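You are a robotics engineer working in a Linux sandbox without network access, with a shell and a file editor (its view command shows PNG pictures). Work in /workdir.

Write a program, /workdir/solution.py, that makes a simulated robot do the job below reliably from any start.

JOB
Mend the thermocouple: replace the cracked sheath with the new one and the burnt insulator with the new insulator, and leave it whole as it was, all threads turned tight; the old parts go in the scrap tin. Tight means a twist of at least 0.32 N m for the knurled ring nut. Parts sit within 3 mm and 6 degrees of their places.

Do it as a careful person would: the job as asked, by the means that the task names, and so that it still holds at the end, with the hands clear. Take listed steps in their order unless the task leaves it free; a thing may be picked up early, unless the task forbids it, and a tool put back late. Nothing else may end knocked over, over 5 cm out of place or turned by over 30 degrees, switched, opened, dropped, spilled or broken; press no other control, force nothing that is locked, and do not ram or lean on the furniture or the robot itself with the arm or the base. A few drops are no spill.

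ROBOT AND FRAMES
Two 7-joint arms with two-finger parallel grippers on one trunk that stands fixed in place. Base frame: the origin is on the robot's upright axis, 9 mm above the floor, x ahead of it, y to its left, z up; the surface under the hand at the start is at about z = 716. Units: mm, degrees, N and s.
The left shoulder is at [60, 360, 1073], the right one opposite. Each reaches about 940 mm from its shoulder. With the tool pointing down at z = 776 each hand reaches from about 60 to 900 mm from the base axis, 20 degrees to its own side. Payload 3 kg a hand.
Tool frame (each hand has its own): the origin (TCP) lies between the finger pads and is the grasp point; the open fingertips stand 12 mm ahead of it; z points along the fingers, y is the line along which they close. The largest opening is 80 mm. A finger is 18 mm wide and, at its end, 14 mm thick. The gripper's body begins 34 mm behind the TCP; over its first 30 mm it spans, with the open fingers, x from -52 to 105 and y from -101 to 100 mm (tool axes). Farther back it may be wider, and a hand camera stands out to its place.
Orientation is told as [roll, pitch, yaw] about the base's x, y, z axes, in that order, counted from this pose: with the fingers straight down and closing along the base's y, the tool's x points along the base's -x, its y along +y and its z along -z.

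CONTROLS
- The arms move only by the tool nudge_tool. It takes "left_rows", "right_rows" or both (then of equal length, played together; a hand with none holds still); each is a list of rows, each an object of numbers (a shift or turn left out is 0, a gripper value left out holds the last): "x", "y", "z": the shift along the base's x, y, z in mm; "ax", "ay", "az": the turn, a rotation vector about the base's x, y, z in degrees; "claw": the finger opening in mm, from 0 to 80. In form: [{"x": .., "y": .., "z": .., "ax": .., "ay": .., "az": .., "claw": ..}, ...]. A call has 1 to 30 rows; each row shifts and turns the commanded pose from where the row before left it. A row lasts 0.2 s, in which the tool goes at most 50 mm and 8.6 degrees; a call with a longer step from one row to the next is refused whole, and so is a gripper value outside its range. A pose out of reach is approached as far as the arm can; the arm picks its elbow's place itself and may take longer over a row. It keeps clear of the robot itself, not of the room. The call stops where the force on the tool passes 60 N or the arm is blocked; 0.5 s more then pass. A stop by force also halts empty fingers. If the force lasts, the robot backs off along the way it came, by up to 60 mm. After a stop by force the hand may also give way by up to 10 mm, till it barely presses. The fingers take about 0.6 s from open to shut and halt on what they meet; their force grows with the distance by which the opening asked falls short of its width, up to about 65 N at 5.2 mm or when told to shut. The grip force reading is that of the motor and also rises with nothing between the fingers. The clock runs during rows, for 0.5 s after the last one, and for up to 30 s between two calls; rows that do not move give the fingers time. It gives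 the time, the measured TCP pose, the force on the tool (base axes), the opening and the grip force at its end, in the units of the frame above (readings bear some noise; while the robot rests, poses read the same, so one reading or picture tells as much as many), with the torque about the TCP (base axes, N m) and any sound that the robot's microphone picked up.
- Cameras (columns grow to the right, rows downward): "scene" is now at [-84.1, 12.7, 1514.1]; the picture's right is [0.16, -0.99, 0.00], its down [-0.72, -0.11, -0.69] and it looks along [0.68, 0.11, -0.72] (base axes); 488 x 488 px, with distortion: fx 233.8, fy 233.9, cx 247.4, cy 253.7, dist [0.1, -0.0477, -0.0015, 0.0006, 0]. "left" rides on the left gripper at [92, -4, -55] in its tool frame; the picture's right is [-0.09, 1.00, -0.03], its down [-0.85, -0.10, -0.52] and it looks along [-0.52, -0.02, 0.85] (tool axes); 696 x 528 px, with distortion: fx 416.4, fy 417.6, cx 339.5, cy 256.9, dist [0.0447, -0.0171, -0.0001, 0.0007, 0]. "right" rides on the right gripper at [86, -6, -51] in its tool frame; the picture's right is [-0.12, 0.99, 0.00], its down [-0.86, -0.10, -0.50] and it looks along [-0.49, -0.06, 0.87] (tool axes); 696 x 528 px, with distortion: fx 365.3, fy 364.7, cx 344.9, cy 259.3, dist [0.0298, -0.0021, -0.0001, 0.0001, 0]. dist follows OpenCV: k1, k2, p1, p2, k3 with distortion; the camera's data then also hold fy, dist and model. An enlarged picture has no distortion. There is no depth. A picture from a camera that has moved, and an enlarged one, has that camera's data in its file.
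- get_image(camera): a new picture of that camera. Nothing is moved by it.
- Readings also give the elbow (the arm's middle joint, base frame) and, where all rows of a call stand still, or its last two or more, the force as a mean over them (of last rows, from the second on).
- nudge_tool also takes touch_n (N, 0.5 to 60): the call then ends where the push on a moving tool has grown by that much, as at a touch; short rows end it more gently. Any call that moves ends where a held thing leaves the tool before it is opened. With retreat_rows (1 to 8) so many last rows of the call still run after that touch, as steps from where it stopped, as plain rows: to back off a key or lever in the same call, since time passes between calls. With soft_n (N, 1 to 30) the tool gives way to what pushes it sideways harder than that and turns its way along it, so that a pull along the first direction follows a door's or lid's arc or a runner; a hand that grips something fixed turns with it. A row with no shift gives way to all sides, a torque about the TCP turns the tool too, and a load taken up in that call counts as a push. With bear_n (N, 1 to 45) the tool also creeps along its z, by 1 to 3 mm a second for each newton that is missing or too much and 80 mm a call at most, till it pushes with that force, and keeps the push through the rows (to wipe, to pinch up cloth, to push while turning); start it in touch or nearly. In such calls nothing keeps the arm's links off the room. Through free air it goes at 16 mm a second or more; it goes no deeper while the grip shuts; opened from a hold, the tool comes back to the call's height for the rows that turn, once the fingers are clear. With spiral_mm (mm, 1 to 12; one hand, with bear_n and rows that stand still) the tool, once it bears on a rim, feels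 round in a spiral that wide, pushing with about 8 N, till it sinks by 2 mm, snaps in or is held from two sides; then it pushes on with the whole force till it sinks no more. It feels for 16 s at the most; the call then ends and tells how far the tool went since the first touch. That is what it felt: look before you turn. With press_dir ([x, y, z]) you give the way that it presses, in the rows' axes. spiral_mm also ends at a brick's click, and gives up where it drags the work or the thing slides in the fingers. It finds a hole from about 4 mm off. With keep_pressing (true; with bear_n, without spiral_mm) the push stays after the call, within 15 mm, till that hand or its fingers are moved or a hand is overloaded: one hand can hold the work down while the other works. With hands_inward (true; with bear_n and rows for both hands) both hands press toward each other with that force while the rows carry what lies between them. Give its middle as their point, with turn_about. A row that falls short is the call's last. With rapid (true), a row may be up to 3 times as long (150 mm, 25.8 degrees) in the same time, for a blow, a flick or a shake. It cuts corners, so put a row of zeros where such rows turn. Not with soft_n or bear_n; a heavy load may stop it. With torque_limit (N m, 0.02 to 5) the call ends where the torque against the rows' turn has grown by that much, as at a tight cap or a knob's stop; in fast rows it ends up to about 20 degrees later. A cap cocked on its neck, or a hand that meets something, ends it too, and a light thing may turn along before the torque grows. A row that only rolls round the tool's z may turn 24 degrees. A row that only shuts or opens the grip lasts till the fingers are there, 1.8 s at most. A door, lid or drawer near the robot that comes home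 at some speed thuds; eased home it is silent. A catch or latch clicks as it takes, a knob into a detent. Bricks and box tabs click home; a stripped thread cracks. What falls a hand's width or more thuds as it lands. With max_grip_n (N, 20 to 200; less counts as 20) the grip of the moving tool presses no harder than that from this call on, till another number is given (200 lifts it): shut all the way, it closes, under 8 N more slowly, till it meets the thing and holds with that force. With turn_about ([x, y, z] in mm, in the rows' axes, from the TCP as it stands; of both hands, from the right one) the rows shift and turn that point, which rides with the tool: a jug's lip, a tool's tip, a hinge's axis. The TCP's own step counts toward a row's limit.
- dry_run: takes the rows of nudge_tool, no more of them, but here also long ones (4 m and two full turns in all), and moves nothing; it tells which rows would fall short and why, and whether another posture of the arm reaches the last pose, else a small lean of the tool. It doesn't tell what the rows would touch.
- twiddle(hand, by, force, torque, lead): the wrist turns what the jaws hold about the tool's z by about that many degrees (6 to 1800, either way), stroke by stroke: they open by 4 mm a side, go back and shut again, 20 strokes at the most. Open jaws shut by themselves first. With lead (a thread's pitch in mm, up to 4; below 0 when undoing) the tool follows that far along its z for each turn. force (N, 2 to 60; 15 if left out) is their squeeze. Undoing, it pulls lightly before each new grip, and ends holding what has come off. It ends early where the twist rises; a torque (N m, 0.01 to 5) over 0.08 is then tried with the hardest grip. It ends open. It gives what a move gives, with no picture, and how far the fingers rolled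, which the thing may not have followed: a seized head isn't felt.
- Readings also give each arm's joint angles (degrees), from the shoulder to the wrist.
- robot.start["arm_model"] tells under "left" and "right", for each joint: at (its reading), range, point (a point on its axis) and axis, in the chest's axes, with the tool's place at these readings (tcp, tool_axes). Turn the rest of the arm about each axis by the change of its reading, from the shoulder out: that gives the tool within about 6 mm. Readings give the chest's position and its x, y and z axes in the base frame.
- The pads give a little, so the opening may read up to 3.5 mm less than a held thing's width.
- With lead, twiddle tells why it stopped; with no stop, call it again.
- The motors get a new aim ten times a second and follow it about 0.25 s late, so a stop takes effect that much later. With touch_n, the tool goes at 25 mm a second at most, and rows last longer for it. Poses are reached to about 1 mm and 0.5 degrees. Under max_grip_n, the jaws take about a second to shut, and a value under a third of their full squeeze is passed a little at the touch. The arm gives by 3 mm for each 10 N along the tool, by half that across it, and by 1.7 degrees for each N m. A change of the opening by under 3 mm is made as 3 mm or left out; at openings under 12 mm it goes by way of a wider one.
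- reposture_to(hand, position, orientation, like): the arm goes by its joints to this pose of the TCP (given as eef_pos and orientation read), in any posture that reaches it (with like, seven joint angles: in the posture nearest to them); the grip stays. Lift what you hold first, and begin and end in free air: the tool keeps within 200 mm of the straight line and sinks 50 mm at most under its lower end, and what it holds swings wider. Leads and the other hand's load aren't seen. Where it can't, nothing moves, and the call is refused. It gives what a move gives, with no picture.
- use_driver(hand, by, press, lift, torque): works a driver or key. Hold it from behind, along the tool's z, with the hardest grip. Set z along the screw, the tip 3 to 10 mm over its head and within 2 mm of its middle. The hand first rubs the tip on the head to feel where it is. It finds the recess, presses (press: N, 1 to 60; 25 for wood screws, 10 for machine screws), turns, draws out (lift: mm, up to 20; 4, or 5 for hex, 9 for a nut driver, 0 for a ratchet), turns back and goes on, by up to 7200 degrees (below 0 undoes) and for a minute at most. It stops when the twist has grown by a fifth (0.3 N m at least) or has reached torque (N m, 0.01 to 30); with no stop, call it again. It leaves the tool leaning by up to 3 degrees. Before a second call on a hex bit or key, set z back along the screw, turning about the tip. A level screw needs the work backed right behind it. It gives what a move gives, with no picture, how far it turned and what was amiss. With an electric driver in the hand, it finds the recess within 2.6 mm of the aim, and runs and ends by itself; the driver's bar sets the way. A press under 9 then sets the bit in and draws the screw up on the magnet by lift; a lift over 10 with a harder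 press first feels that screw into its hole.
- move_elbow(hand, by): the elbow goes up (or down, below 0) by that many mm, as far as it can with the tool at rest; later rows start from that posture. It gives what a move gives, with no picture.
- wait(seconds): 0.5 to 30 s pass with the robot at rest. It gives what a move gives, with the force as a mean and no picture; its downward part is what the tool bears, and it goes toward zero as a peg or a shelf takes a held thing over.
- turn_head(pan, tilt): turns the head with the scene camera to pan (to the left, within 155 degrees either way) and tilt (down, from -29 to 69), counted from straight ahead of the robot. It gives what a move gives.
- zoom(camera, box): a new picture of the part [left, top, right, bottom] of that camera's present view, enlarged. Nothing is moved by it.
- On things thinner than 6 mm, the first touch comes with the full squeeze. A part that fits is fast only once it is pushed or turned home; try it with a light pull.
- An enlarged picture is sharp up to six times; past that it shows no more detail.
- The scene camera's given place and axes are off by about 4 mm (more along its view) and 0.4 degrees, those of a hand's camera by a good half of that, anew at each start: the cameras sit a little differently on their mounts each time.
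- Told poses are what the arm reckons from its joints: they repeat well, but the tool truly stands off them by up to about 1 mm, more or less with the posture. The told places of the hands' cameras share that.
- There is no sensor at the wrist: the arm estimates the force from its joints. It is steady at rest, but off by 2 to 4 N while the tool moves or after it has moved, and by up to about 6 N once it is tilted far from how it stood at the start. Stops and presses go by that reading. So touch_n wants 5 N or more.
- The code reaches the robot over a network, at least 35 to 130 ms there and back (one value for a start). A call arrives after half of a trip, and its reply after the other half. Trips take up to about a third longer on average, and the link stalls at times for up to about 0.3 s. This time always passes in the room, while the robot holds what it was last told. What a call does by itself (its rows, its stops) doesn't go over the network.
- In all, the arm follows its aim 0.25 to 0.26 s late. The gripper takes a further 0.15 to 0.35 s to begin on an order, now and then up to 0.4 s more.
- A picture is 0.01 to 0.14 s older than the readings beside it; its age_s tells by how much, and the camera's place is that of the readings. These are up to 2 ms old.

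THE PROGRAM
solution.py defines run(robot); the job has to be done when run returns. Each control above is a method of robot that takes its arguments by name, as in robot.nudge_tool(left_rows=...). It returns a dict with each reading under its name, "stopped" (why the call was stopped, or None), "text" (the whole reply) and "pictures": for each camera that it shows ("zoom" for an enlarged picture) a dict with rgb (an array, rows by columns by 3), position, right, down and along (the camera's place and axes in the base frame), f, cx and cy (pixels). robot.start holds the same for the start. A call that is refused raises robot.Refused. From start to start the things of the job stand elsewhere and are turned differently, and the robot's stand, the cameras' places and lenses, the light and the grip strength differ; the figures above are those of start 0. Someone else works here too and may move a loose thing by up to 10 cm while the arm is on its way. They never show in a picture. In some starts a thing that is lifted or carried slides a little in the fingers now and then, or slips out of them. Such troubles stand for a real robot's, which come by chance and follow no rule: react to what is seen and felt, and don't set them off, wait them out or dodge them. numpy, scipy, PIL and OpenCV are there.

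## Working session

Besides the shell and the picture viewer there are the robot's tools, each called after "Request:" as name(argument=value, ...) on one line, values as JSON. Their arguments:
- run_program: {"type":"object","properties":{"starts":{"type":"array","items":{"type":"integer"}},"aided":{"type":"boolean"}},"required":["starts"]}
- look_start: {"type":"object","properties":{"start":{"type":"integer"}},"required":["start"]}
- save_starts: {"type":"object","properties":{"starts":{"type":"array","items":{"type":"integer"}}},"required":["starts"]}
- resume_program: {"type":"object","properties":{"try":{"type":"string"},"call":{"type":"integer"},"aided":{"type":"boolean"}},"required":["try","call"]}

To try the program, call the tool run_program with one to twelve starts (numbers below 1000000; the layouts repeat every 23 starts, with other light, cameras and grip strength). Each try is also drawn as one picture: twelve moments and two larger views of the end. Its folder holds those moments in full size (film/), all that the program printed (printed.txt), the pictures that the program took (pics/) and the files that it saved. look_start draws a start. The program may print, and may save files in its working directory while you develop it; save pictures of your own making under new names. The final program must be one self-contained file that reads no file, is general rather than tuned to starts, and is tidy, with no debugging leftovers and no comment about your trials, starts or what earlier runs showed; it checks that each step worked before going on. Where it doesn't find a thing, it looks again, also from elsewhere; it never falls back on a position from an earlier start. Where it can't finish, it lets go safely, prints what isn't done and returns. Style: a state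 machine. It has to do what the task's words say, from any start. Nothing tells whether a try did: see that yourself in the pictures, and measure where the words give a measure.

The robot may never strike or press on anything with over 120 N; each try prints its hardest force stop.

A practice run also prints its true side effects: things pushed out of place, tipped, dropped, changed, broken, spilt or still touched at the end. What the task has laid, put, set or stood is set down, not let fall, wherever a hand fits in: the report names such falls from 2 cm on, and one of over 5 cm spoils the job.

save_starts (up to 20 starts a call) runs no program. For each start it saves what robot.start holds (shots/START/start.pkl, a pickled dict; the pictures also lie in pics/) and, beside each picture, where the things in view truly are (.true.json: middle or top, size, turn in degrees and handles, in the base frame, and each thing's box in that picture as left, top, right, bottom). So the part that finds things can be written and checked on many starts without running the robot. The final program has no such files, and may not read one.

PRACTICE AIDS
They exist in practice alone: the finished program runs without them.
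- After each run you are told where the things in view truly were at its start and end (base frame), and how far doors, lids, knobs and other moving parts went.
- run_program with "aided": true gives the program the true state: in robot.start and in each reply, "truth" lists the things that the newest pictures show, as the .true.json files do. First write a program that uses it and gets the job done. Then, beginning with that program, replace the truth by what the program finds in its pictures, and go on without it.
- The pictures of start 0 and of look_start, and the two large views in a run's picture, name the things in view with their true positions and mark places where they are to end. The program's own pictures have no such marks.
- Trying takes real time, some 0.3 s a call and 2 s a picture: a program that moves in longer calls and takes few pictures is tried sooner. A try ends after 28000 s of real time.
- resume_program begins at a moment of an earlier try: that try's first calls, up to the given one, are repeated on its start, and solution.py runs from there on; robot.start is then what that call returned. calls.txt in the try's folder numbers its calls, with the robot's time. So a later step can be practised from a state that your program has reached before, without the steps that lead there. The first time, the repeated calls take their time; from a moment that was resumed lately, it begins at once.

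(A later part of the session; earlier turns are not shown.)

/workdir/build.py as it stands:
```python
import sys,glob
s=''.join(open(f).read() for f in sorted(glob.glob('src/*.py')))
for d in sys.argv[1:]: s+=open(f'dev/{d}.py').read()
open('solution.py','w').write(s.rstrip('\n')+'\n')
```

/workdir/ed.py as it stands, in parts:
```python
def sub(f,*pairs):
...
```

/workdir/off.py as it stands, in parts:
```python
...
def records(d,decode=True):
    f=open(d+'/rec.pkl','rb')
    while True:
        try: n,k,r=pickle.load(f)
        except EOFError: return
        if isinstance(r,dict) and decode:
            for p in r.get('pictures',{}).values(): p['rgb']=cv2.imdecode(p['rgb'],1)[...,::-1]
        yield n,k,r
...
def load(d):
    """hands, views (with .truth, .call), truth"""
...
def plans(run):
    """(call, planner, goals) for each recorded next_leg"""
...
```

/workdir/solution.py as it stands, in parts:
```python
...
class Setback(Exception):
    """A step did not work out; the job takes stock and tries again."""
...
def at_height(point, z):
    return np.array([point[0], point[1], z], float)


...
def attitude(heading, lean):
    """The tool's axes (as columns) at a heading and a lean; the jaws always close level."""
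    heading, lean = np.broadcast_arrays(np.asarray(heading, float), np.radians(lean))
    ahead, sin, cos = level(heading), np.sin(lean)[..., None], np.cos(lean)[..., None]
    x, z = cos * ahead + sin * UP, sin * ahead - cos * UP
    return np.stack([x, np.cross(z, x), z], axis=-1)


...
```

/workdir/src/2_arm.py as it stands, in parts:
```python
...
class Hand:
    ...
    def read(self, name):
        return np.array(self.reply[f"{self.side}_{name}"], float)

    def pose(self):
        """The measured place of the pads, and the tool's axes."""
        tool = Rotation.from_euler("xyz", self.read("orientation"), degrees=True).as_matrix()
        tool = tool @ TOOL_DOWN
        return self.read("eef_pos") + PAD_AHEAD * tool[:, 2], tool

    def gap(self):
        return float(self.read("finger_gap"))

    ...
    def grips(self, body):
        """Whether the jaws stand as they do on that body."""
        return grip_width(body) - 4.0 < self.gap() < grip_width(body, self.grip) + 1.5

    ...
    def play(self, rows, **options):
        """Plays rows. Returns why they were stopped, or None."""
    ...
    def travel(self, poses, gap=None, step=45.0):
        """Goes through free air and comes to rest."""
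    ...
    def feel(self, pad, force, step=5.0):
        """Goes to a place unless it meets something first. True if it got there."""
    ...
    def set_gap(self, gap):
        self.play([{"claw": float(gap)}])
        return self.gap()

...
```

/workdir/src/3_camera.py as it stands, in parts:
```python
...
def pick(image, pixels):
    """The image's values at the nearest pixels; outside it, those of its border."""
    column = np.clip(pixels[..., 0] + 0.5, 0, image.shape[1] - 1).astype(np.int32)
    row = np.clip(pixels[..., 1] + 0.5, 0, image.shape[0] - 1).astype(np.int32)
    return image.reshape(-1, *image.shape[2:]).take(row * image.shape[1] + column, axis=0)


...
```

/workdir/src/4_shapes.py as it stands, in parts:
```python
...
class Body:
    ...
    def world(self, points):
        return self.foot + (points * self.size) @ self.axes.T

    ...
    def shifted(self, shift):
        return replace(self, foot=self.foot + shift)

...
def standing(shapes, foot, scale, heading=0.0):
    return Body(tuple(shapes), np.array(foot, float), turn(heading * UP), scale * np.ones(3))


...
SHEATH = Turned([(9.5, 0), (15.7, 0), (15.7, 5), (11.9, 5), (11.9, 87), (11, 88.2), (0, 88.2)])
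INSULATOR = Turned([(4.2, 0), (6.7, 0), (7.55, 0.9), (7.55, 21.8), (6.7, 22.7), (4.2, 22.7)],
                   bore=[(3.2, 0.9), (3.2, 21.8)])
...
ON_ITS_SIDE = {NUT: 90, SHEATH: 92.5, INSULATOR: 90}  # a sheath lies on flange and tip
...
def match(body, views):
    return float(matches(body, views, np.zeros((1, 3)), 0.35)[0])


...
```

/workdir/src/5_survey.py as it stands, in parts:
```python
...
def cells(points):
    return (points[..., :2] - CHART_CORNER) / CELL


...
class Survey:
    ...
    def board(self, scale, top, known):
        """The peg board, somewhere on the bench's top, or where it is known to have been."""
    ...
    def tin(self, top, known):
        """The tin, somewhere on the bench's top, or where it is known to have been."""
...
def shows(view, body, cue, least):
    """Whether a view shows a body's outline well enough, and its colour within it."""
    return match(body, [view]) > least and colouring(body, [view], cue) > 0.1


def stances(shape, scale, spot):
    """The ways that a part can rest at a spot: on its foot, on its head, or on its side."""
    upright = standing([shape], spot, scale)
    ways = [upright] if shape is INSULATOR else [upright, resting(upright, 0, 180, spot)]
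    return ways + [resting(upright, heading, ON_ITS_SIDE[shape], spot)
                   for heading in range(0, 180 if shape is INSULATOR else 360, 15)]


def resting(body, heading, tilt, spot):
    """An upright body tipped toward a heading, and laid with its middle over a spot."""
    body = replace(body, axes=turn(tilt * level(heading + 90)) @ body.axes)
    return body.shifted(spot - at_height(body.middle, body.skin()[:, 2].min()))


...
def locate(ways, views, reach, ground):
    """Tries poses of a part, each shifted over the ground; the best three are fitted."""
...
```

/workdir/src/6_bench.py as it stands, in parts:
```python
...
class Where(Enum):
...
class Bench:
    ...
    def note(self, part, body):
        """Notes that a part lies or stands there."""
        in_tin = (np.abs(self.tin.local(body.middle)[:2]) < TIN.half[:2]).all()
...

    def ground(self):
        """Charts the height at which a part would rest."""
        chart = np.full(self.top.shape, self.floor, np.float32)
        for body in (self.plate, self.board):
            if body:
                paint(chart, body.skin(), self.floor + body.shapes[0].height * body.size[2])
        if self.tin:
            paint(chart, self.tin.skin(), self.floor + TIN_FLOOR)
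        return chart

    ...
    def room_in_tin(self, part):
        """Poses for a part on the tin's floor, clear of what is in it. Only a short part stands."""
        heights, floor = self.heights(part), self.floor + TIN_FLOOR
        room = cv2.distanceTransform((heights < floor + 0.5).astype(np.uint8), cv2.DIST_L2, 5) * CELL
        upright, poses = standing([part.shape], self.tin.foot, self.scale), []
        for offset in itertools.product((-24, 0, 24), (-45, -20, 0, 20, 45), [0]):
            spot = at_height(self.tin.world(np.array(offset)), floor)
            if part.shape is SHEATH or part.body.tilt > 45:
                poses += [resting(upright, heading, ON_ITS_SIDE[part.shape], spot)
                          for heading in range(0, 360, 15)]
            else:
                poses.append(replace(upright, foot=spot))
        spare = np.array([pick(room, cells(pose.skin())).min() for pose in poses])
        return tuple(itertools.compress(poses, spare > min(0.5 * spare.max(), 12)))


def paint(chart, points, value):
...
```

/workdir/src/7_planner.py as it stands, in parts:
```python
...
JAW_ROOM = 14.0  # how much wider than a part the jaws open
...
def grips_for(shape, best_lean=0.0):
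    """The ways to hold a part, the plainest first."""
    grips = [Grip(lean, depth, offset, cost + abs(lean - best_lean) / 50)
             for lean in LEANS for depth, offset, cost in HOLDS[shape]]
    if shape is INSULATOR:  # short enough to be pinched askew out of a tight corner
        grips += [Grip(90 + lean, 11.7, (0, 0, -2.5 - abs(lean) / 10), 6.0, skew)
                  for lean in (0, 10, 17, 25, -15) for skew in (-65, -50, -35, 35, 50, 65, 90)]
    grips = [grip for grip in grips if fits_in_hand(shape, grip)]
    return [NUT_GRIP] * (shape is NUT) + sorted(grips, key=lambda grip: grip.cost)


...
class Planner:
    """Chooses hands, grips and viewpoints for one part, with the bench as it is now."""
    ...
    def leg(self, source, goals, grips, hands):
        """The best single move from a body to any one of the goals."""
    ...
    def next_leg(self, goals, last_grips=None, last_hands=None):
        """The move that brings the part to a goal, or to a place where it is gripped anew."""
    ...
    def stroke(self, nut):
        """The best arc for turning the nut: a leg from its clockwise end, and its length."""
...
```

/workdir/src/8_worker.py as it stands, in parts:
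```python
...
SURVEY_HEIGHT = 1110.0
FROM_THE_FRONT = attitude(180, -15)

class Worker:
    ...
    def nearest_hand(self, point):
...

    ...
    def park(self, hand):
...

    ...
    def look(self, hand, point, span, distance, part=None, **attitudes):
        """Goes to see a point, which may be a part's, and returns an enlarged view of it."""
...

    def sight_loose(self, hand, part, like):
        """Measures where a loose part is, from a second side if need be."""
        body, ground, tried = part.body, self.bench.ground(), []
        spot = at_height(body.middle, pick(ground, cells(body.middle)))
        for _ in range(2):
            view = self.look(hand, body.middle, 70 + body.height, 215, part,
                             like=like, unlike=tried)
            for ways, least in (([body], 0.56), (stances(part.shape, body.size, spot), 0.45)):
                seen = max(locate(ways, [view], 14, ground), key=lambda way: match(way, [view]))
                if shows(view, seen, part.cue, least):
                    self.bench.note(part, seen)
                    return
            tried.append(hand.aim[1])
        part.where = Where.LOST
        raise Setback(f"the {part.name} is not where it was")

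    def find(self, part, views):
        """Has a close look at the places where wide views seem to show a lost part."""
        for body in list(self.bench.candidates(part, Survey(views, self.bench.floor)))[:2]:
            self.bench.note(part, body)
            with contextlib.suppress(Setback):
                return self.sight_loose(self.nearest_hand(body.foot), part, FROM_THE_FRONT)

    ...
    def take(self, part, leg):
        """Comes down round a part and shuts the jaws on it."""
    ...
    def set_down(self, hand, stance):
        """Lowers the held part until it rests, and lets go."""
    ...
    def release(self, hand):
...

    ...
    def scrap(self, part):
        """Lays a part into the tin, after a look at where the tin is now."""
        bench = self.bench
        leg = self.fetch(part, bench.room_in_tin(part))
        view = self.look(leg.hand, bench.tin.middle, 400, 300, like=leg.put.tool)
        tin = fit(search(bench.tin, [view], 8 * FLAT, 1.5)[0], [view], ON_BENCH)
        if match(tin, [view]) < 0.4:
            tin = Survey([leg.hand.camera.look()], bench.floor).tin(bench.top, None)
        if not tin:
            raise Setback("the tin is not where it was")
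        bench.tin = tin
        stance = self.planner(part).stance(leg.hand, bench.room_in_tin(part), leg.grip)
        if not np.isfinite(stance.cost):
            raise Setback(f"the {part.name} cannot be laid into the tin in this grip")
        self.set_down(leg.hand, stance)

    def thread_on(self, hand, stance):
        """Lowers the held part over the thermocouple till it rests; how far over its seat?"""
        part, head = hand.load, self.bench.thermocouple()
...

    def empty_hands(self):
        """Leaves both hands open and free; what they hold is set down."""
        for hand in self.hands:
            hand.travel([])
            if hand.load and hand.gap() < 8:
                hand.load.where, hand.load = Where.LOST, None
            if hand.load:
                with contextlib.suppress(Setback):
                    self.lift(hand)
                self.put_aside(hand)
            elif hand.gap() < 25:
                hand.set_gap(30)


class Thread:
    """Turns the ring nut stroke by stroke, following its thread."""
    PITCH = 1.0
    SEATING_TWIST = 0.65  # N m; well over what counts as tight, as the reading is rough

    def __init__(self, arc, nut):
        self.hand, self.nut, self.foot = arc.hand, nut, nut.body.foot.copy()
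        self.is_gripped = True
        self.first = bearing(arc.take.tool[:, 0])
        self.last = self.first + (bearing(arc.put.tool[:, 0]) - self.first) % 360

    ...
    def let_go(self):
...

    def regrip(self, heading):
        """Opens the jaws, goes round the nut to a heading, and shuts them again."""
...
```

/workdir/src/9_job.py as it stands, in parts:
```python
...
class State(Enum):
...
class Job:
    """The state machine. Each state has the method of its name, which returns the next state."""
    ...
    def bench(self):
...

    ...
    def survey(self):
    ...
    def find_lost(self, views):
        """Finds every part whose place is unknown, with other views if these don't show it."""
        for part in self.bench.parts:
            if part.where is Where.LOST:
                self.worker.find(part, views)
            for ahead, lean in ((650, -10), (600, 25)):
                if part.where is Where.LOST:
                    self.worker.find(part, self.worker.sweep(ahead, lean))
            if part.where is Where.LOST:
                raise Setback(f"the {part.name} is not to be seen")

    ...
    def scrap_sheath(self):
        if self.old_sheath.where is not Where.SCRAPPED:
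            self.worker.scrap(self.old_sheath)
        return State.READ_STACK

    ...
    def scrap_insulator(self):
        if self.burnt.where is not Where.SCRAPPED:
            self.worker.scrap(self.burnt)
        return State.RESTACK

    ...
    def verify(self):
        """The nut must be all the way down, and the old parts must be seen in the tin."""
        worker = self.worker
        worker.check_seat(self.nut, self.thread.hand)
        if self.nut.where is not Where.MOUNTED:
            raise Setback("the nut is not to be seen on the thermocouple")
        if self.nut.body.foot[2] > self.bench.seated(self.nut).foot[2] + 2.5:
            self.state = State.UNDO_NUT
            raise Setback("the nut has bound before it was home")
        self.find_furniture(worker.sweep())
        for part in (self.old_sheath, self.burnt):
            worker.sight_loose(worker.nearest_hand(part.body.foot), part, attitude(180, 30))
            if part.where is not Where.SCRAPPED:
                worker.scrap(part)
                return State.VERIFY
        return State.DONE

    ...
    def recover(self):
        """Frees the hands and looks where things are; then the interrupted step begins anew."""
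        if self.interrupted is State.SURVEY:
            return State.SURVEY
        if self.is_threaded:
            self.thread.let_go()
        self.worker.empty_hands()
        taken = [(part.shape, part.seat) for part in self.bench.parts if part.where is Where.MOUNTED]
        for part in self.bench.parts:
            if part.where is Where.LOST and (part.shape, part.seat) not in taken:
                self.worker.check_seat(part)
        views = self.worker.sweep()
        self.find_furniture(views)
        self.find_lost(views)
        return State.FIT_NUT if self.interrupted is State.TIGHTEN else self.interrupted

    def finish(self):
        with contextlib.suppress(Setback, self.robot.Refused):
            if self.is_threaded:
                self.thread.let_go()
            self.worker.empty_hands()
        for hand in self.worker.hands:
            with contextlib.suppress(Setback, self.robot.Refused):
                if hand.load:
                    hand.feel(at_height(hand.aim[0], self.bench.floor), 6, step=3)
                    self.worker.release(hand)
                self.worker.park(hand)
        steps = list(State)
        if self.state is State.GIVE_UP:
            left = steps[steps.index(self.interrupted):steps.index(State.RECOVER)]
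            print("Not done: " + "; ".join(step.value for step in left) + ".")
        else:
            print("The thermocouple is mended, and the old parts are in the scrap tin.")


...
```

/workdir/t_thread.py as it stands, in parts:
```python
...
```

```bash
cd /workdir && cat ed.py && python - <<'E'
from ed import sub
sub(7,'''for lean in (0, 10, 17, 25, -15) for skew in (-65, -50, -35, 35, 50, 65, 90)]''',
'''for lean in (0, 13, -13, 20, -20, 28) for skew in range(-80, 91, 10) if skew]''')
sub(6,('''        upright, poses = standing([part.shape], self.tin.foot''','''        spare = np.array('''),
'''        upright, poses = standing([part.shape], self.tin.foot, self.scale), []
        places = [(0, -22), (0, 22)]  # the sheath leaves one end free
        if part.shape is INSULATOR:
            places = itertools.product(range(-28, 29, 14), range(-54, 55, 18))
        for place in places:
            spot = at_height(self.tin.world(at_height(place, 0)), floor)
            if part.shape is SHEATH or part.body.tilt > 45:
                poses += [resting(upright, heading, ON_ITS_SIDE[part.shape], spot)
                          for heading in range(0, 360, 15)]
            else:
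                poses.append(replace(upright, foot=spot))
''')
sub(8,('''    def sight_loose(self''','''    def find(self'''),
'''    def sight_loose(self, hand, part, like, reach=14.0, by_colour=True):
        """Measures where a loose part is, from a second side if need be."""
        body, ground, tried = part.body, self.bench.ground(), []
        spot = at_height(body.middle, pick(ground, cells(body.middle)))
        for _ in range(2):
            view = self.look(hand, body.middle, 42 + 2 * reach + body.height, 215, part,
                             like=like, unlike=tried)
            for ways, least in (([body], 0.56), (stances(part.shape, body.size, spot), 0.48)):
                seen = max(locate(ways, [view], reach, ground), key=lambda way: match(way, [view]))
                if shows(view, seen, part.cue, least) if by_colour else match(seen, [view]) > least - 0.1:
                    self.bench.note(part, seen)
                    return
            tried.append(hand.aim[1])
        part.where = Where.LOST
        raise Setback(f"the {part.name} is not where it was")

    def check_tin(self, part):
        """Sees that a part lies in the tin. It may have rolled, and shade hides its colour there."""
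        self.sight_loose(self.nearest_hand(part.body.foot), part, FROM_ABOVE, 45, by_colour=False)
        if part.where is not Where.SCRAPPED:
            raise Setback(f"the {part.name} is not in the tin")

''',
'''FROM_THE_FRONT = attitude(180, -15)''','''FROM_THE_FRONT, FROM_ABOVE = attitude(180, [-15, 30])''',
'''        self.set_down(leg.hand, stance)

    def thread_on''','''        self.set_down(leg.hand, stance)
        self.check_tin(part)

    def thread_on''',
('''    def empty_hands(self)''','''

class Thread'''),
'''    def still_holds(self, hand):
        """Shuts the jaws anew to learn whether the load is in them; if not, they open."""
        if hand.load:
            on_head = np.linalg.norm((hand.aim[0] - self.bench.head.foot)[:2]) < 20
            if hand.set_gap(0) < 8 or on_head and not hand.grips(hand.load.body):
                hand.load.where, hand.load = Where.LOST, None
                hand.set_gap(max(hand.gap(), 16) + JAW_ROOM)
        return hand.load is not None

    def empty_hand(self, hand):
        """Sets down what a hand holds; by touch alone if it can't be seen how the part sits."""
        hand.travel([])
        for step in (self.lift, self.put_aside):
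            with contextlib.suppress(Setback):
                if self.still_holds(hand):
                    step(hand)
        if self.still_holds(hand):
            part = hand.load
            hand.feel(at_height(hand.aim[0], self.bench.floor), 6, step=3)
            self.release(hand)
            part.where = Where.LOST
''')
sub(9,('''            worker.sight_loose(worker.nearest_hand(part.body.foot), part, attitude(180, 30))''','''        return State.DONE'''),
'''            if part.where is Where.SCRAPPED:
                worker.check_tin(part)
            else:
                worker.scrap(part)
''',
'''        self.worker.empty_hands()
        taken''','''        for hand in self.worker.hands:
            self.worker.empty_hand(hand)
        taken''',
('''            self.worker.empty_hands()
        for hand''','''                self.worker.park(hand)'''),
'''        for step, hand in itertools.product((self.worker.empty_hand, self.worker.park), self.worker.hands):
            with contextlib.suppress(Setback, self.robot.Refused):
''','''                self.worker.park(hand)''','''                step(hand)''')
E
sed -n '/def verify/,$p' src/9_job.py; cat dev/keep.py
```

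```text
def sub(f,*pairs):
    import glob
    f=glob.glob('/workdir/src/%s_*.py'%f)[0] if isinstance(f,int) else f
    s=open(f).read()
    for a,b in zip(pairs[::2],pairs[1::2]):
        if isinstance(a,tuple):
            i=s.index(a[0]); j=s.index(a[1],i+1) if a[1] else len(s); s=s[:i]+b+s[j:]
        else:
            assert a in s,(f,a); s=s.replace(a,b)
    open(f,'w').write(s)
    def verify(self):
        """The nut must be all the way down, and the old parts must be seen in the tin."""
        worker = self.worker
        worker.check_seat(self.nut, self.thread.hand)
        if self.nut.where is not Where.MOUNTED:
            raise Setback("the nut is not to be seen on the thermocouple")
        if self.nut.body.foot[2] > self.bench.seated(self.nut).foot[2] + 2.5:
            self.state = State.UNDO_NUT
            raise Setback("the nut has bound before it was home")
        self.find_furniture(worker.sweep())
        for part in (self.old_sheath, self.burnt):
            if part.where is Where.SCRAPPED:
                worker.check_tin(part)
            else:
                worker.scrap(part)
        return State.DONE

    def find_furniture(self, views):
        """Finds the tin and the peg board; once found, they may still be moved."""
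        bench, survey = self.bench, Survey(views, self.bench.floor)
        tin = survey.tin(bench.top, bench.tin)
        if not tin:
            raise Setback("the tin is not to be seen")
        bench.tin, bench.board = tin, survey.board(bench.scale, bench.top, bench.board)

    def recover(self):
        """Frees the hands and looks where things are; then the interrupted step begins anew."""
        if self.interrupted is State.SURVEY:
            return State.SURVEY
        if self.is_threaded:
            self.thread.let_go()
        for hand in self.worker.hands:
            self.worker.empty_hand(hand)
        taken = [(part.shape, part.seat) for part in self.bench.parts if part.where is Where.MOUNTED]
        for part in self.bench.parts:
            if part.where is Where.LOST and (part.shape, part.seat) not in taken:
                self.worker.check_seat(part)
        views = self.worker.sweep()
        self.find_furniture(views)
        self.find_lost(views)
        return State.FIT_NUT if self.interrupted is State.TIGHTEN else self.interrupted

    def finish(self):
        with contextlib.suppress(Setback, self.robot.Refused):
            if self.is_threaded:
                self.thread.let_go()
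        for step, hand in itertools.product((self.worker.empty_hand, self.worker.park), self.worker.hands):
            with contextlib.suppress(Setback, self.robot.Refused):
                step(hand)
        steps = list(State)
        if self.state is State.GIVE_UP:
            left = steps[steps.index(self.interrupted):steps.index(State.RECOVER)]
            print("Not done: " + "; ".join(step.value for step in left) + ".")
        else:
            print("The thermocouple is mended, and the old parts are in the scrap tin.")


def run(robot):
    Job(robot).run()

def _keep(robot, f):
    import pickle
    def pack(b): return b and ([(s.profile, s.at) for s in b.shapes], b.foot, b.axes, b.size)
    for name in [n for n in vars(Worker) if n.startswith('sight_')]:
        def w(self, hand, *a, _f=getattr(Worker, name), _n=name, **k):
            load = lambda: pack(hand.load and hand.load_at(AT_ORIGIN))
            e = dict(name=_n, side=hand.side, slip=hand.camera.slip, before=load(), first=robot.n, head=pack(self.bench.thermocouple()))
            part = next((p for p in a if isinstance(p, Part)), None); e['part0'] = part and pack(part.body); r = None
            try:
                r = _f(self, hand, *a, **k); return r
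            finally:
                e.update(call=robot.n, after=load(), part1=part and pack(part.body), result=r if isinstance(r, (float, np.ndarray)) else None); pickle.dump(e, f); f.flush()
        setattr(Worker, name, w)
    def nl(self, goals, *a, _f=Planner.next_leg):
        b = self.bench; names = {id(v): k for k, v in globals().items() if isinstance(v, (Turned, Block))}
        P = lambda x: x and (names[id(x.shapes[0])], x.foot, x.axes, x.size)
        pickle.dump(dict(name='plan', call=-1, at=robot.n, things=[P(x) for x in (b.head, b.plate, b.board, b.tin)], top=np.packbits(b.top), backdrop=cv2.imencode('.png', (b.backdrop / 2).astype(np.uint8))[1],
                         parts=[(p.name, names[id(p.shape)], p.where.name, P(p.body), p.seat) for p in b.parts], part=b.parts.index(self.part), goals=[P(g) for g in goals],
                         hands=[({k: v for k, v in h.reply.items() if k != 'pictures'}, h.is_parked, h.camera.slip) for h in self.hands]), f); f.flush()
        return _f(self, goals, *a)
    Planner.next_leg = nl
```

```bash
cd /workdir && python - <<'E'
from ed import sub
sub(8,('''            for ways, least in (([body], 0.56)''','''                    self.bench.note(part, seen)'''),
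'''            for ways, within, least in (([body], 14, 0.56),
                                        (stances(part.shape, body.size, spot), reach, 0.48)):
                seen = max(locate(ways, [view], within, ground), key=lambda way: match(way, [view]))
                if shows(view, seen, part.cue, least) if by_colour else match(seen, [view]) > least - 0.1:
''','''        bench.tin = tin
''','''        bench.note_tin(tin)
''')
sub(6,'''    def ground(self):''','''    def note_tin(self, tin):
        """Notes where the tin is now; what lies in it has gone along."""
        for part in self.parts:
            if part.where is Where.SCRAPPED:
                part.body = part.body.shifted(tin.foot - self.tin.foot)
        self.tin = tin

    def ground(self):''')
sub(9,'''        bench.tin, bench.board = tin, survey.board(bench.scale, bench.top, bench.board)''',
'''        bench.note_tin(tin)
        bench.board = survey.board(bench.scale, bench.top, bench.board)''',
'''        """Finds every part whose place is unknown, with other views if these don't show it."""
''','''        """Finds every part whose place is unknown, with other views if these don't show it.
        An old part that stays hidden does not hold up the mending; it is sought at the end."""
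        can_wait = () if self.interrupted is State.VERIFY else (self.old_sheath, self.burnt)
''','''            if part.where is Where.LOST:
                raise Setback(f"the {part.name} is not to be seen")''','''            if part.where is Where.LOST and part not in can_wait:
                raise Setback(f"the {part.name} is not to be seen")''',
'''        if self.old_sheath.where is not Where.SCRAPPED:''','''        if self.old_sheath.where in (Where.MOUNTED, Where.LOOSE):''',
'''        if self.burnt.where is not Where.SCRAPPED:''','''        if self.burnt.where in (Where.MOUNTED, Where.LOOSE):''',
'''            if part.where is Where.SCRAPPED:
                worker.check_tin(part)
''','''            if part.where is Where.LOST:
                raise Setback(f"the {part.name} is missing")
            if part.where is Where.SCRAPPED:
                worker.check_tin(part)
''')
E
cat dev/rec.py; cat > dev/crank.py <<'E'

def _crank(self):
    arc = self.arc(); self.worker.take(self.nut, arc); th = self.thread = Thread(arc, self.nut); h = arc.hand
    def rd():
        v = []
        for _ in range(3):
            h.play([{}] * 2); v.append(float(h.read('ft_torque')[2]))
        return v
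    total = th.stroke(th.first + 30)[0]
    th.let_go(); print('BASE', rd())
    for _ in range(4):
        th.regrip(th.last); print('REGRIP', rd(), h.read('finger_force'))
        a = th.last
        while a - 7 > th.first:
            a -= 7; t, s = th.stroke(a, 4); total += t; txt = h.reply['text']
            print('CR %.0f' % total, round(float(h.read('ft_torque')[2]), 2), rd(), 'lag %.1f' % (th.heading(h.pose()[1]) - a), s, [l for l in txt.split('\n') if 'sound' in l.lower() or 'heard' in l.lower() or 'crack' in l.lower()][:2])
    th.let_go()
    return State.DONE
Job.undo_nut = _crank
E
python build.py rec keep crank log
```

```text
# ---- development only
import pickle, time, traceback, zlib
class Rec:
    """Records every reply (pictures as PNG) so that a try can be replayed offline."""
    def __init__(s, robot):
        s._r = robot; s.Refused = robot.Refused; s.start = robot.start; s.n = s.t = 0
        s.f = open('rec.pkl', 'wb'); s._put('start', {}, robot.start); s.last = robot.start
    def _put(s, name, kw, r):
        if isinstance(r, dict):
            r = dict(r); r['pictures'] = {c: {**p, 'rgb': cv2.imencode('.png', p['rgb'][..., ::-1])[1]} for c, p in r.get('pictures', {}).items()}
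        pickle.dump((name, kw, r), s.f); s.f.flush()
    def __getattr__(s, name):
        def call(**kw):
            try: r = getattr(s._r, name)(**kw)
            except s.Refused as e:
                s._put(name, kw, str(e)); print('REFUSED', name, e); raise
            s.n += 1; s._put(name, kw, r); s.last = r; s.t = r.get('time_s', s.t)
            if 'spiral_mm' in kw: s.spiral = ' | '.join(r['text'].split('head pan')[1].split('\n')[1:])
            return r
        return call
```

Request:
run_program(starts=[0,3,4,14,17,22], aided=true)

```text
start 0: the program ran to its end; ended at 279 s after 193 calls; force stops 0; side effects: none; picture: runs/020_start0/film.png
truly, at the start (base frame, mm): insulator middle [591.0, 337.0, 741.0], turned 83.0 degrees; sheath middle [854.0, 221.0, 760.0], turned 12.0 degrees; knurled ring nut middle [787.0, 62.0, 772.0], turned -83.0 degrees; cracked sheath middle [787.0, 62.0, 816.0], turned -83.0 degrees; scrap tin top [711.0, -139.0, 720.0], turned -92.0 degrees; peg board middle [628.0, 281.0, 731.0], turned -100.0 degrees; scrap tin middle [711.0, -139.0, 733.0], turned -92.0 degrees
truly, at the end (base frame, mm): insulator middle [591.0, 337.0, 741.0], turned 83.0 degrees; sheath middle [854.0, 221.0, 760.0], turned 12.0 degrees; knurled ring nut middle [787.0, 62.0, 772.0], turned -132.0 degrees; cracked sheath middle [787.0, 62.0, 816.0], turned -83.0 degrees; scrap tin top [711.0, -139.0, 720.0], turned -92.0 degrees
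DONE 0

start 3: the program ran to its end; ended at 284 s after 211 calls; force stops 0; side effects: none; picture: runs/020_start3/film.png
truly, at the start (base frame, mm): insulator middle [659.0, 318.0, 740.0], turned 60.0 degrees; sheath middle [795.0, 351.0, 772.0], turned 34.0 degrees; knurled ring nut middle [802.0, 218.0, 784.0], turned -80.0 degrees; cracked sheath middle [802.0, 218.0, 827.0], turned -80.0 degrees; scrap tin top [752.0, 18.0, 733.0], turned -48.0 degrees; scrap tin middle [752.0, 18.0, 745.0], turned -48.0 degrees
truly, at the end (base frame, mm): insulator middle [659.0, 318.0, 740.0], turned 60.0 degrees; sheath middle [795.0, 351.0, 772.0], turned 34.0 degrees; knurled ring nut middle [802.0, 218.0, 784.0], turned -105.0 degrees; cracked sheath middle [802.0, 218.0, 827.0], turned -80.0 degrees; scrap tin top [752.0, 18.0, 733.0], turned -48.0 degrees
DONE 0

start 4: the program ran to its end; ended at 316 s after 238 calls; force stops 0; side effects: none; picture: runs/020_start4/film.png
truly, at the start (base frame, mm): insulator middle [678.0, 185.0, 740.0], turned 165.0 degrees; sheath middle [811.0, 221.0, 790.0], turned 111.0 degrees; knurled ring nut middle [747.0, -98.0, 789.0], turned -99.0 degrees; cracked sheath middle [747.0, -98.0, 836.0], turned -99.0 degrees; scrap tin top [725.0, -270.0, 732.0], turned -107.0 degrees; scrap tin middle [725.0, -270.0, 745.0], turned -107.0 degrees; peg board middle [804.0, 184.0, 744.0], turned -120.0 degrees
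truly, at the end (base frame, mm): insulator middle [678.0, 185.0, 740.0], turned 165.0 degrees; sheath middle [811.0, 221.0, 790.0], turned 111.0 degrees; knurled ring nut middle [747.0, -98.0, 789.0], turned -135.0 degrees; cracked sheath middle [747.0, -98.0, 836.0], turned -99.0 degrees; scrap tin top [725.0, -270.0, 732.0], turned -107.0 degrees
DONE 0

start 14: the program ran to its end; ended at 288 s after 206 calls; force stops 0; side effects: none; picture: runs/020_start14/film.png
truly, at the start (base frame, mm): insulator middle [625.0, 131.0, 727.0], turned 9.0 degrees; sheath middle [632.0, 272.0, 775.0], turned -162.0 degrees; knurled ring nut middle [755.0, -22.0, 774.0], turned -92.0 degrees; cracked sheath middle [755.0, -22.0, 820.0], turned -92.0 degrees; scrap tin top [693.0, -242.0, 720.0], turned -52.0 degrees; scrap tin middle [693.0, -242.0, 733.0], turned -52.0 degrees; peg board middle [709.0, 271.0, 731.0], turned -155.0 degrees
truly, at the end (base frame, mm): insulator middle [625.0, 131.0, 727.0], turned 9.0 degrees; sheath middle [632.0, 272.0, 775.0], turned -162.0 degrees; knurled ring nut middle [755.0, -22.0, 774.0], turned -118.0 degrees; cracked sheath middle [755.0, -22.0, 820.0], turned -92.0 degrees; scrap tin top [693.0, -242.0, 720.0], turned -52.0 degrees
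DONE 0

start 17: the program ran to its end; ended at 297 s after 211 calls; force stops 0; side effects: none; picture: runs/020_start17/film.png
truly, at the start (base frame, mm): insulator middle [685.0, 130.0, 732.0], turned 164.0 degrees; sheath middle [755.0, 247.0, 764.0], turned 31.0 degrees; knurled ring nut middle [791.0, 127.0, 776.0], turned -82.0 degrees; cracked sheath middle [791.0, 127.0, 820.0], turned -82.0 degrees; scrap tin top [761.0, -102.0, 724.0], turned -89.0 degrees; peg board middle [727.0, 414.0, 735.0], turned -52.0 degrees
truly, at the end (base frame, mm): insulator middle [685.0, 130.0, 732.0], turned 164.0 degrees; sheath middle [755.0, 247.0, 764.0], turned 31.0 degrees; knurled ring nut middle [791.0, 127.0, 776.0], turned -119.0 degrees; cracked sheath middle [791.0, 127.0, 820.0], turned -83.0 degrees; scrap tin top [761.0, -102.0, 724.0], turned -89.0 degrees
DONE 0

start 22: the program ran to its end; ended at 291 s after 208 calls; force stops 0; side effects: none; picture: runs/020_start22/film.png
truly, at the start (base frame, mm): insulator middle [628.0, 186.0, 729.0], turned 84.0 degrees; sheath middle [816.0, 96.0, 762.0], turned -11.0 degrees; knurled ring nut middle [757.0, -57.0, 775.0], turned -88.0 degrees; cracked sheath middle [757.0, -57.0, 819.0], turned -88.0 degrees; scrap tin top [661.0, -276.0, 722.0], turned -67.0 degrees; peg board middle [736.0, 163.0, 733.0], turned -124.0 degrees; scrap tin middle [661.0, -276.0, 735.0], turned -67.0 degrees
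truly, at the end (base frame, mm): insulator middle [628.0, 186.0, 729.0], turned 84.0 degrees; sheath middle [816.0, 96.0, 762.0], turned -11.0 degrees; knurled ring nut middle [757.0, -57.0, 775.0], turned -120.0 degrees; cracked sheath middle [757.0, -57.0, 819.0], turned -88.0 degrees; scrap tin top [661.0, -276.0, 722.0], turned -67.0 degrees
DONE 0
```

```bash
cd /workdir && for s in 0 3 4; do echo "-- $s"; grep -E "^(CR|BASE|REGRIP)" runs/020_start$s/log.txt | sed 's/ None \[\]//' | head -26 | paste - - ; done; grep -h "^CR" runs/020*/log.txt | grep -v "None \[\]" | head
```

```text
-- 0
BASE [0.4, 0.41, 0.39]	REGRIP [0.2, 0.28, 0.22] 65.1
CR 23 0.23 [0.23, 0.29, 0.25] lag -0.1	CR 16 0.21 [0.22, 0.24, 0.21] lag 0.1
CR 9 0.23 [0.23, 0.23, 0.26] lag -0.3	CR 2 0.06 [0.07, 0.06, 0.14] lag -0.1
CR -5 0.73 [0.03, 0.03, 0.72] lag -0.1	CR -11 0.72 [-0.45, 0.78, 0.86] lag 0.1
CR -17 0.25 [1.1, -0.59, -0.66] lag 0.0	REGRIP [1.22, 1.21, 1.21] 65.3
CR -22 0.72 [0.96, -0.21, -0.26] lag 0.1	CR -26 1.78 [1.55, 1.77, 1.66] lag 1.0
CR -31 1.97 [1.13, 0.17, 1.62] lag 1.0	CR -35 1.81 [1.69, 1.68, 1.33] lag 0.8
CR -40 1.26 [-0.06, 1.13, -0.77] lag -0.1	CR -44 2.21 [2.02, -0.5, 1.95] lag 1.3
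CR -48 2.3 [2.03, 0.21, 0.37] lag 2.0	REGRIP [-0.61, -0.61, -0.6] 64.8
CR -52 1.77 [1.78, 1.69, -0.23] lag 1.0	CR -57 1.32 [1.25, 1.1, -0.33] lag 0.5
CR -60 2.53 [1.7, 2.14, 2.19] lag 2.3	CR -64 2.27 [2.22, 1.18, 1.78] lag 2.2
CR -68 1.75 [1.72, 1.65, 1.44] lag 1.0	CR -73 1.42 [0.15, 0.88, 0.97] lag 0.2
CR -78 1.4 [1.95, 1.92, 1.93] lag 1.1	REGRIP [-0.83, 1.05, -0.84] 64.6
-- 3
BASE [0.2, 0.19, 0.19]	REGRIP [0.26, 0.19, 0.24] 38.0
CR 23 0.16 [0.16, 0.16, 0.11] lag 0.1	CR 16 0.21 [0.21, 0.13, 0.18] lag 0.1
CR 9 0.37 [0.35, 0.3, 0.32] lag -0.1	CR 2 0.33 [0.32, 0.2, 0.28] lag -0.2
CR -5 0.34 [0.48, 0.43, -0.12] lag 0.3	CR -10 0.55 [0.08, 0.01, 0.65] lag 0.6
CR -16 1.11 [0.2, 0.98, 0.93] lag 0.5	CR -22 0.67 [0.58, 0.38, 0.36] lag 0.3
REGRIP [0.41, -0.21, 0.26] 38.2	CR -27 1.14 [0.99, 1.06, 1.17] lag 0.9
CR -33 1.18 [0.62, 0.37, 0.99] lag 1.2	CR -38 1.01 [0.95, 0.88, 0.84] lag 1.0
CR -44 0.96 [0.28, 0.16, 0.08] lag 0.5	CR -50 0.7 [0.56, 0.64, 0.01] lag 0.4
CR -56 0.04 [0.76, 0.73, 0.03] lag 0.2	CR -62 1.13 [1.04, 1.14, 0.6] lag 1.0
CR -67 1.21 [0.45, 0.15, 0.91] lag 0.5	REGRIP [0.02, 0.01, -0.28] 37.8
CR -73 0.46 [0.42, 0.06, -0.06] lag 0.6	CR -79 0.89 [1.18, 0.98, 0.77] lag 0.8
CR -84 1.13 [0.56, 0.95, 0.9] lag 1.0	CR -90 0.82 [1.0, 0.18, 0.77] lag 0.7
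CR -96 0.7 [0.7, 0.53, 0.04] lag 0.4	CR -103 0.19 [0.43, 0.35, 0.3] lag -0.6
-- 4
BASE [0.21, 0.18, 0.21]	REGRIP [0.42, 0.37, 0.43] 62.0
CR 23 0.44 [0.46, 0.41, 0.48] lag 0.3	CR 16 0.15 [0.19, 0.17, 0.2] lag 0.1
CR 9 0.2 [0.22, 0.23, 0.22] lag 0.1	CR 3 0.25 [0.21, 0.25, 0.2] lag 0.2
CR -3 0.64 [0.64, 0.38, 0.61] lag 0.5	CR -9 0.92 [0.94, 0.85, 0.48] lag 0.5
CR -15 1.27 [1.29, 1.2, 1.14] lag 1.0	CR -20 1.39 [1.35, 0.48, 0.33] lag 1.2
CR -26 0.91 [0.9, 0.83, 0.72] lag 0.2	CR -33 0.45 [0.48, 1.14, 1.05] lag -0.4
REGRIP [0.93, -0.22, 0.9] 62.3	CR -39 0.52 [0.56, 0.24, 0.15] lag -0.1
CR -44 1.61 [1.63, 1.6, 0.5] lag 1.3	CR -48 1.82 [1.72, 1.78, 1.68] lag 1.8
CR -52 1.84 [1.81, 1.1, 0.94] lag 1.8	CR -57 1.53 [1.26, 1.42, 1.42] lag 1.3
CR -64 0.89 [0.86, 0.86, 0.84] lag 0.6	CR -70 0.58 [0.39, 0.35, 0.58] lag -0.2
CR -75 1.75 [1.49, 1.55, 0.91] lag 1.9	CR -79 1.55 [1.35, 1.43, 1.35] lag 1.5
CR -85 1.23 [0.85, 1.17, 1.11] lag 0.5	REGRIP [-0.02, 1.15, 1.09] 61.7
CR -91 1.16 [0.69, 1.05, 1.01] lag 0.5	CR -96 1.1 [1.1, 0.76, 0.7] lag 0.6
```

```bash
cd /workdir && python t_thread.py '01[89]*'; for s in 14 17 22; do echo "-- $s $(grep -m1 REGRIP runs/020_start$s/log.txt)"; grep -E "^CR" runs/020_start$s/log.txt | awk '{printf "%s:%s ",$2,$3}'; echo; done; cat > t_f.py <<'E'
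from off import *
for d in sorted(glob.glob('runs/01[6789]*')):
    f=0
    for i,(n,k,r) in enumerate(records(d,False)):
        if isinstance(r,dict): f=max(f,r.get('left_finger_force',0),r.get('right_finger_force',0))
        if i>120: break
    print(d[5:],f,end='; ')
E
./py t_f.py
```

```text
018_start10 undo 7.16 tight 7.04 rest [6.41] foot end-home -0.5 rise -0.38 [(-60, 'N', -0.09), (-60, 'N', -0.14), (-20, 's', -0.14), (-1, 's', -1.08)]
018_start12 undo 7.23 tight 7.15 rest [8.2] foot end-home 0.9 rise -1.84 [(-65, 'N', 0.15), (-65, 'N', 0.11), (-34, 's', -1.03), (-3, 's', -0.97)]
018_start3 undo 5.01 tight 5.21 rest [3.03] foot end-home -1.9 rise -0.12 [(-29, 'N', 0.64), (-29, 'N', 0.79), (-11, 's', 0.52), (-12, 's', -0.2)]
018_start5 undo 5.25 tight 5.17 rest [5.33] foot end-home 0.3 rise -1.69 [(-90, 'N', -0.24), (-90, 'N', -0.23), (-46, 's', -0.23), (-19, 's', -0.39)]
018_start6 undo 7.35 tight 7.33 rest [7.28] foot end-home -0.2 rise 0.71 [(-65, 'N', -0.13), (-65, 'N', -0.2), (-38, 's', -0.54), (-9, 's', -0.63)]
018_start8 undo 7.28 tight 7.22 rest [5.88] foot end-home -1.6 rise 0.63 [(-55, 'N', 0.24), (-55, 'N', -0.07), (-14, 's', -0.42), (-1, 's', -0.53)]
018_start9 undo 5.99 tight 6.00 rest [4.08] foot end-home -1.3 rise -0.12 [(-49, 'N', -0.14), (-49, 'N', -0.3), (-20, 's', -1.16), (-1, 's', -1.26)]
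019_start13 undo 6.75 tight 6.87 rest [5.89] foot end-home -1.5 rise -0.05 [(-55, 'N', -0.35), (-55, 'N', -0.43), (-46, 's', 0.0), (-4, 's', -0.07)]
019_start14 undo 6.33 tight 6.60 rest [5.53] foot end-home -1.1 rise -0.55 [(-11, 's', -0.62), (-14, 's', 0.94), (-12, 's', 0.02), (-4, 's', 0.61)]
019_start15 undo 5.00 tight 5.30 rest [5.58] foot end-home 0.5 rise -0.7 [(-53, 's', 0.51), (-11, 's', 0.76), (-17, 's', -0.59), (-3, 's', -0.12)]
019_start16 undo 5.12 tight 5.57 rest [3.47] foot end-home -1.7 rise -1.07 [(-80, 'N', 0.21), (-80, 'N', 0.57), (-1, 's', -0.11), (0, 's', -0.2)]
019_start17 undo 7.18 tight 7.39 rest [5.41] foot end-home -2.3 rise -0.08 [(-55, 's', -0.68), (-28, 'N', 0.67), (0, 's', -0.47), (0, 's', -0.59)]
019_start18 undo 5.74 tight 5.72 rest [6.17] foot end-home 1.0 rise -0.69 [(-70, 'N', 0.5), (-70, 'N', 0.21), (-27, 's', 0.61), (0, 's', -0.13)]
019_start20 undo 6.09 tight 6.23 rest [2.85] foot end-home -3.1 rise 0.09 [(-40, 'N', -0.28), (-22, 's', -0.22), (-20, 's', -1.32), (-1, 's', 0.06)]
019_start21 undo 5.20 tight 5.26 rest [3.43] foot end-home -2.1 rise -0.09 [(-55, 'N', 0.17), (-55, 'N', 0.57), (-17, 's', 0.27), (-1, 's', 0.6)]
-- 14 REGRIP [0.14, 0.17, 0.19] 50.6
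22:0.02 15:0.05 8:0.35 1:0.4 -6:0.66 -12:0.29 -18:0.73 -24:1.48 -29:1.25 -34:0.84 -41:0.47 -47:0.06 -52:1.61 -58:1.32 -64:0.92 -71:0.38 -76:1.12 -82:1.15 -88:0.82 -95:0.44 -99:1.68 -105:1.25 -111:0.96 -117:0.39 -122:1.29 -128:0.99 -134:0.84 -140:0.39 -145:1.31 -151:1.52 -157:1.2 -163:0.58 
-- 17 REGRIP [-0.54, -0.52, -0.53] 50.9
23:-0.49 17:-0.65 10:-0.32 4:-0.26 -3:-0.04 -8:0.15 -15:-0.01 -21:0.24 -27:-0.09 -33:0.55 -38:0.67 -43:0.21 -49:-0.06 -56:-0.35 -61:0.7 -66:0.62 -72:-0.09 -79:-0.48 -84:0.54 -90:0.31 -96:0.17 -102:-0.08 -108:0.69 -113:0.76 -119:-0.16 -125:-0.29 -130:0.6 -136:0.44 -142:0.16 -148:-0.03 -154:0.35 -159:0.79 
-- 22 REGRIP [-0.12, -0.16, -0.13] 36.0
23:-0.05 17:-0.29 10:-0.06 4:-0.01 -3:0.14 -9:0.61 -14:0.78 -20:1.27 -25:0.86 -31:0.03 -37:0.29 -42:1.02 -47:1.02 -53:0.93 -59:0.54 -65:0.53 -70:0.73 -75:0.76 -81:0.12 -87:0.47 -92:1.19 -97:0.9 -103:0.77 -109:0.69 -114:1.04 -119:0.77 -125:0.58 -131:0.25 -137:0.93 -142:1.03 -147:0.89 -153:0.59 
016_start0 65.7; 016_start1 33.9; 016_start2 0.2; 016_start3 38.5; 017_start0 65.8; 017_start1 33.8; 017_start2 33.0; 017_start3 0.2; 017_start4 62.4; 017_start5 47.5; 017_start6 0.2; 017_start7 45.6; 018_start10 51.4; 018_start12 64.3; 018_start19 56.9; 018_start3 39.0; 018_start5 47.8; 018_start6 31.5; 018_start8 51.7; 018_start9 48.7; 019_start11 52.6; 019_start13 65.3; 019_start14 51.4; 019_start15 63.7; 019_start16 47.9; 019_start17 51.7; 019_start18 46.7; 019_start19 57.0; 019_start20 67.3; 019_start21 50.5; 
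```

```bash
cd /workdir && python - <<'E'
from ed import sub
sub(9,'''            turned, stopped = thread.stroke(end, swing, torque_limit=Thread.SEATING_TWIST)
''','''            twist = Thread.FULL_TWIST if self.undone > -180 else Thread.LEAST_TWIST
            turned, stopped = thread.stroke(end, swing, torque_limit=twist)
''',"meets the full twist at once","meets the twist at once")
sub(8,'''    SEATING_TWIST = 0.65  # N m; well over what counts as tight, as the reading is rough
''','''    FULL_TWIST = 0.65  # N m; well over what counts as tight, as the reading is rough
    LEAST_TWIST = 0.48  # for pads that slip before that, once the nut is past where it was
''')
E
cat > t_tin.py <<'E'
from off import *
runs=['019_start%d'%s for s in (11,13,14,15,16,17,18,20,21,19)]+['018_start%d'%s for s in (3,5,6,8,9,10,12)]
for run in runs[int(sys.argv[1])::2]:
    P={}
    for call,pl,goals in plans(run): P.setdefault(pl.part.name,pl)
    pl=P['cracked sheath']; b=pl.bench; t=time.time()
    leg=pl.next_leg(b.room_in_tin(pl.part)); row=['%.1f %s'%(leg.cost,leg.is_last)]
    pl=P['burnt insulator']; b=pl.bench; sh=[p for p in b.parts if p.name=='cracked sheath'][0]; rng=np.random.default_rng(1)
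    poses=b.room_in_tin(sh)
    for k in range(6):
        sh.body=leg.put.body if k==0 and leg.is_last else poses[rng.integers(len(poses))].shifted(np.append(rng.uniform(-15,15,2),0))
        g=b.room_in_tin(pl.part)
        try: l=Planner(b,pl.hands,pl.part).next_leg(g); row.append('%d:%.1f'%(len(g),l.cost))
        except Setback: row.append('%d:X'%len(g))
    print(run[9:],b.tin.foot[:2].round(),(b.tin.size[:2]*[123,175]).round(),pl.part.seat,*row,'%.0fs'%(time.time()-t),flush=True)
E
./par t_tin.py; ./py t_19.py
```

```text
3 [751.  19.] [121. 174.] 55.7 5.5 True 17:6.5 13:6.5 13:6.2 12:6.7 13:7.1 12:6.3 11s
5 [703.  71.] [126. 172.] 55.7 5.4 True 8:5.9 14:5.8 15:5.9 11:6.4 14:5.7 11:6.2 12s
6 [ 768. -199.] [127. 170.] 78.4 6.2 True 15:5.9 14:6.1 15:6.1 12:6.1 14:6.1 11:6.2 20s
8 [ 681. -188.] [123. 166.] 78.4 4.9 True 9:4.6 13:4.7 14:4.4 12:4.6 13:4.9 11:4.9 15s
9 [ 670. -179.] [120. 162.] 55.7 5.6 True 11:6.6 12:6.3 11:7.4 14:6.3 14:6.4 15:6.3 18s
10 [ 790. -366.] [123. 158.] 55.7 5.8 True 10:6.6 13:6.2 15:6.2 11:6.7 14:6.2 10:6.8 14s
11 [ 813. -194.] [127. 159.] 101.1 6.1 True 11:4.8 14:4.0 14:4.2 13:4.2 14:4.2 13:4.1 19s
12 [ 801. -364.] [119. 170.] 101.1 6.5 True 12:2.9 14:2.8 13:3.3 10:3.0 14:2.9 7:3.4 12s
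13 [835. -97.] [120. 161.] 55.7 7.3 True 15:7.3 15:8.7 15:7.4 11:7.5 14:8.4 11:10.6 19s
14 [ 693. -241.] [128. 178.] 78.4 5.5 True 11:4.5 13:4.4 13:4.5 12:4.8 14:4.5 12:4.8 17s
15 [ 793. -254.] [109. 169.] 78.4 7.0 True 5:7.3 12:6.3 12:5.9 10:5.9 12:6.2 8:6.0 18s
16 [697. -66.] [120. 176.] 78.4 5.7 True 7:4.4 15:4.1 16:4.2 12:4.2 13:4.1 9:4.5 16s
17 [759. -95.] [126. 177.] 101.1 6.0 True 15:4.9 16:3.0 19:3.9 12:4.1 15:3.1 10:5.0 15s
18 [ 754. -206.] [120. 162.] 55.7 8.0 True 12:6.6 12:6.7 13:6.6 11:6.8 12:6.7 11:6.8 12s
19 [ 786. -359.] [122. 171.] 101.1 5.8 True 9:2.8 15:2.6 13:2.7 16:2.5 15:2.5 12:2.8 7s
20 [ 732. -241.] [110. 170.] 78.4 8.9 True 6:6.5 13:6.4 12:6.4 11:6.3 14:6.4 8:6.4 19s
21 [ 773. -236.] [113. 173.] 78.4 6.9 True 7:5.2 15:4.9 15:5.2 11:5.1 13:4.9 6:5.2 23s
018_start19 283 101.1 [769.61 -85.61 726.86] 1.0063904628135816  Xo [847.84 -93.93 734.44] -17.336324209966346 [637.06 101.32 726.86]
   72 10 (0, 0, -6.5) 0.0 h163 l-18 crowd inf 10 [[  31.    -19.56 -131.67]] [np.float64(inf), np.float64(0.5)] [inf 0.5]
   103 11.7 (0, 0, -3.8) 40 h23 l13 crowd inf 2 [[-52.   -20.   -55.58]] [np.float64(inf), np.float64(1.1)] [inf 1.1]
   77 11.7 (0, 0, -3.8) 30 h-167 l-13 crowd 2.2 0 [] [np.float64(inf), np.float64(1.3)] [inf 1.3]
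   77 11.7 (0, 0, -3.8) 40 h-157 l-13 crowd 2.4 0 [] [np.float64(inf), np.float64(1.3)] [inf 1.3]
019_start19 284 101.1 [769.69 -85.71 726.33] 1.007623356906128  Xo [847.67 -94.05 734.02] 162.55176737132874 [636.82 101.51 726.33]
   72 10 (0, 0, -6.5) 0.0 h163 l-18 crowd inf 10 [[  31.    -19.56 -131.67]] [np.float64(inf), np.float64(0.5)] [inf 0.5]
   103 11.7 (0, 0, -3.8) 40 h23 l13 crowd inf 2 [[-52.   -20.   -55.58]] [np.float64(inf), np.float64(1.1)] [inf 1.1]
   77 11.7 (0, 0, -3.8) 30 h-167 l-13 crowd 2.3 0 [] [np.float64(inf), np.float64(1.2)] [inf 1.2]
   77 11.7 (0, 0, -3.8) 40 h-157 l-13 crowd 2.6 0 [] [np.float64(inf), np.float64(1.2)] [inf 1.2]
```

```bash
cd /workdir && python build.py rec keep log && du -sh runs && df -h . | tail -1
```

```text
2.9G	runs
/dev/vda        252G  4.4G   77G   6% /
```

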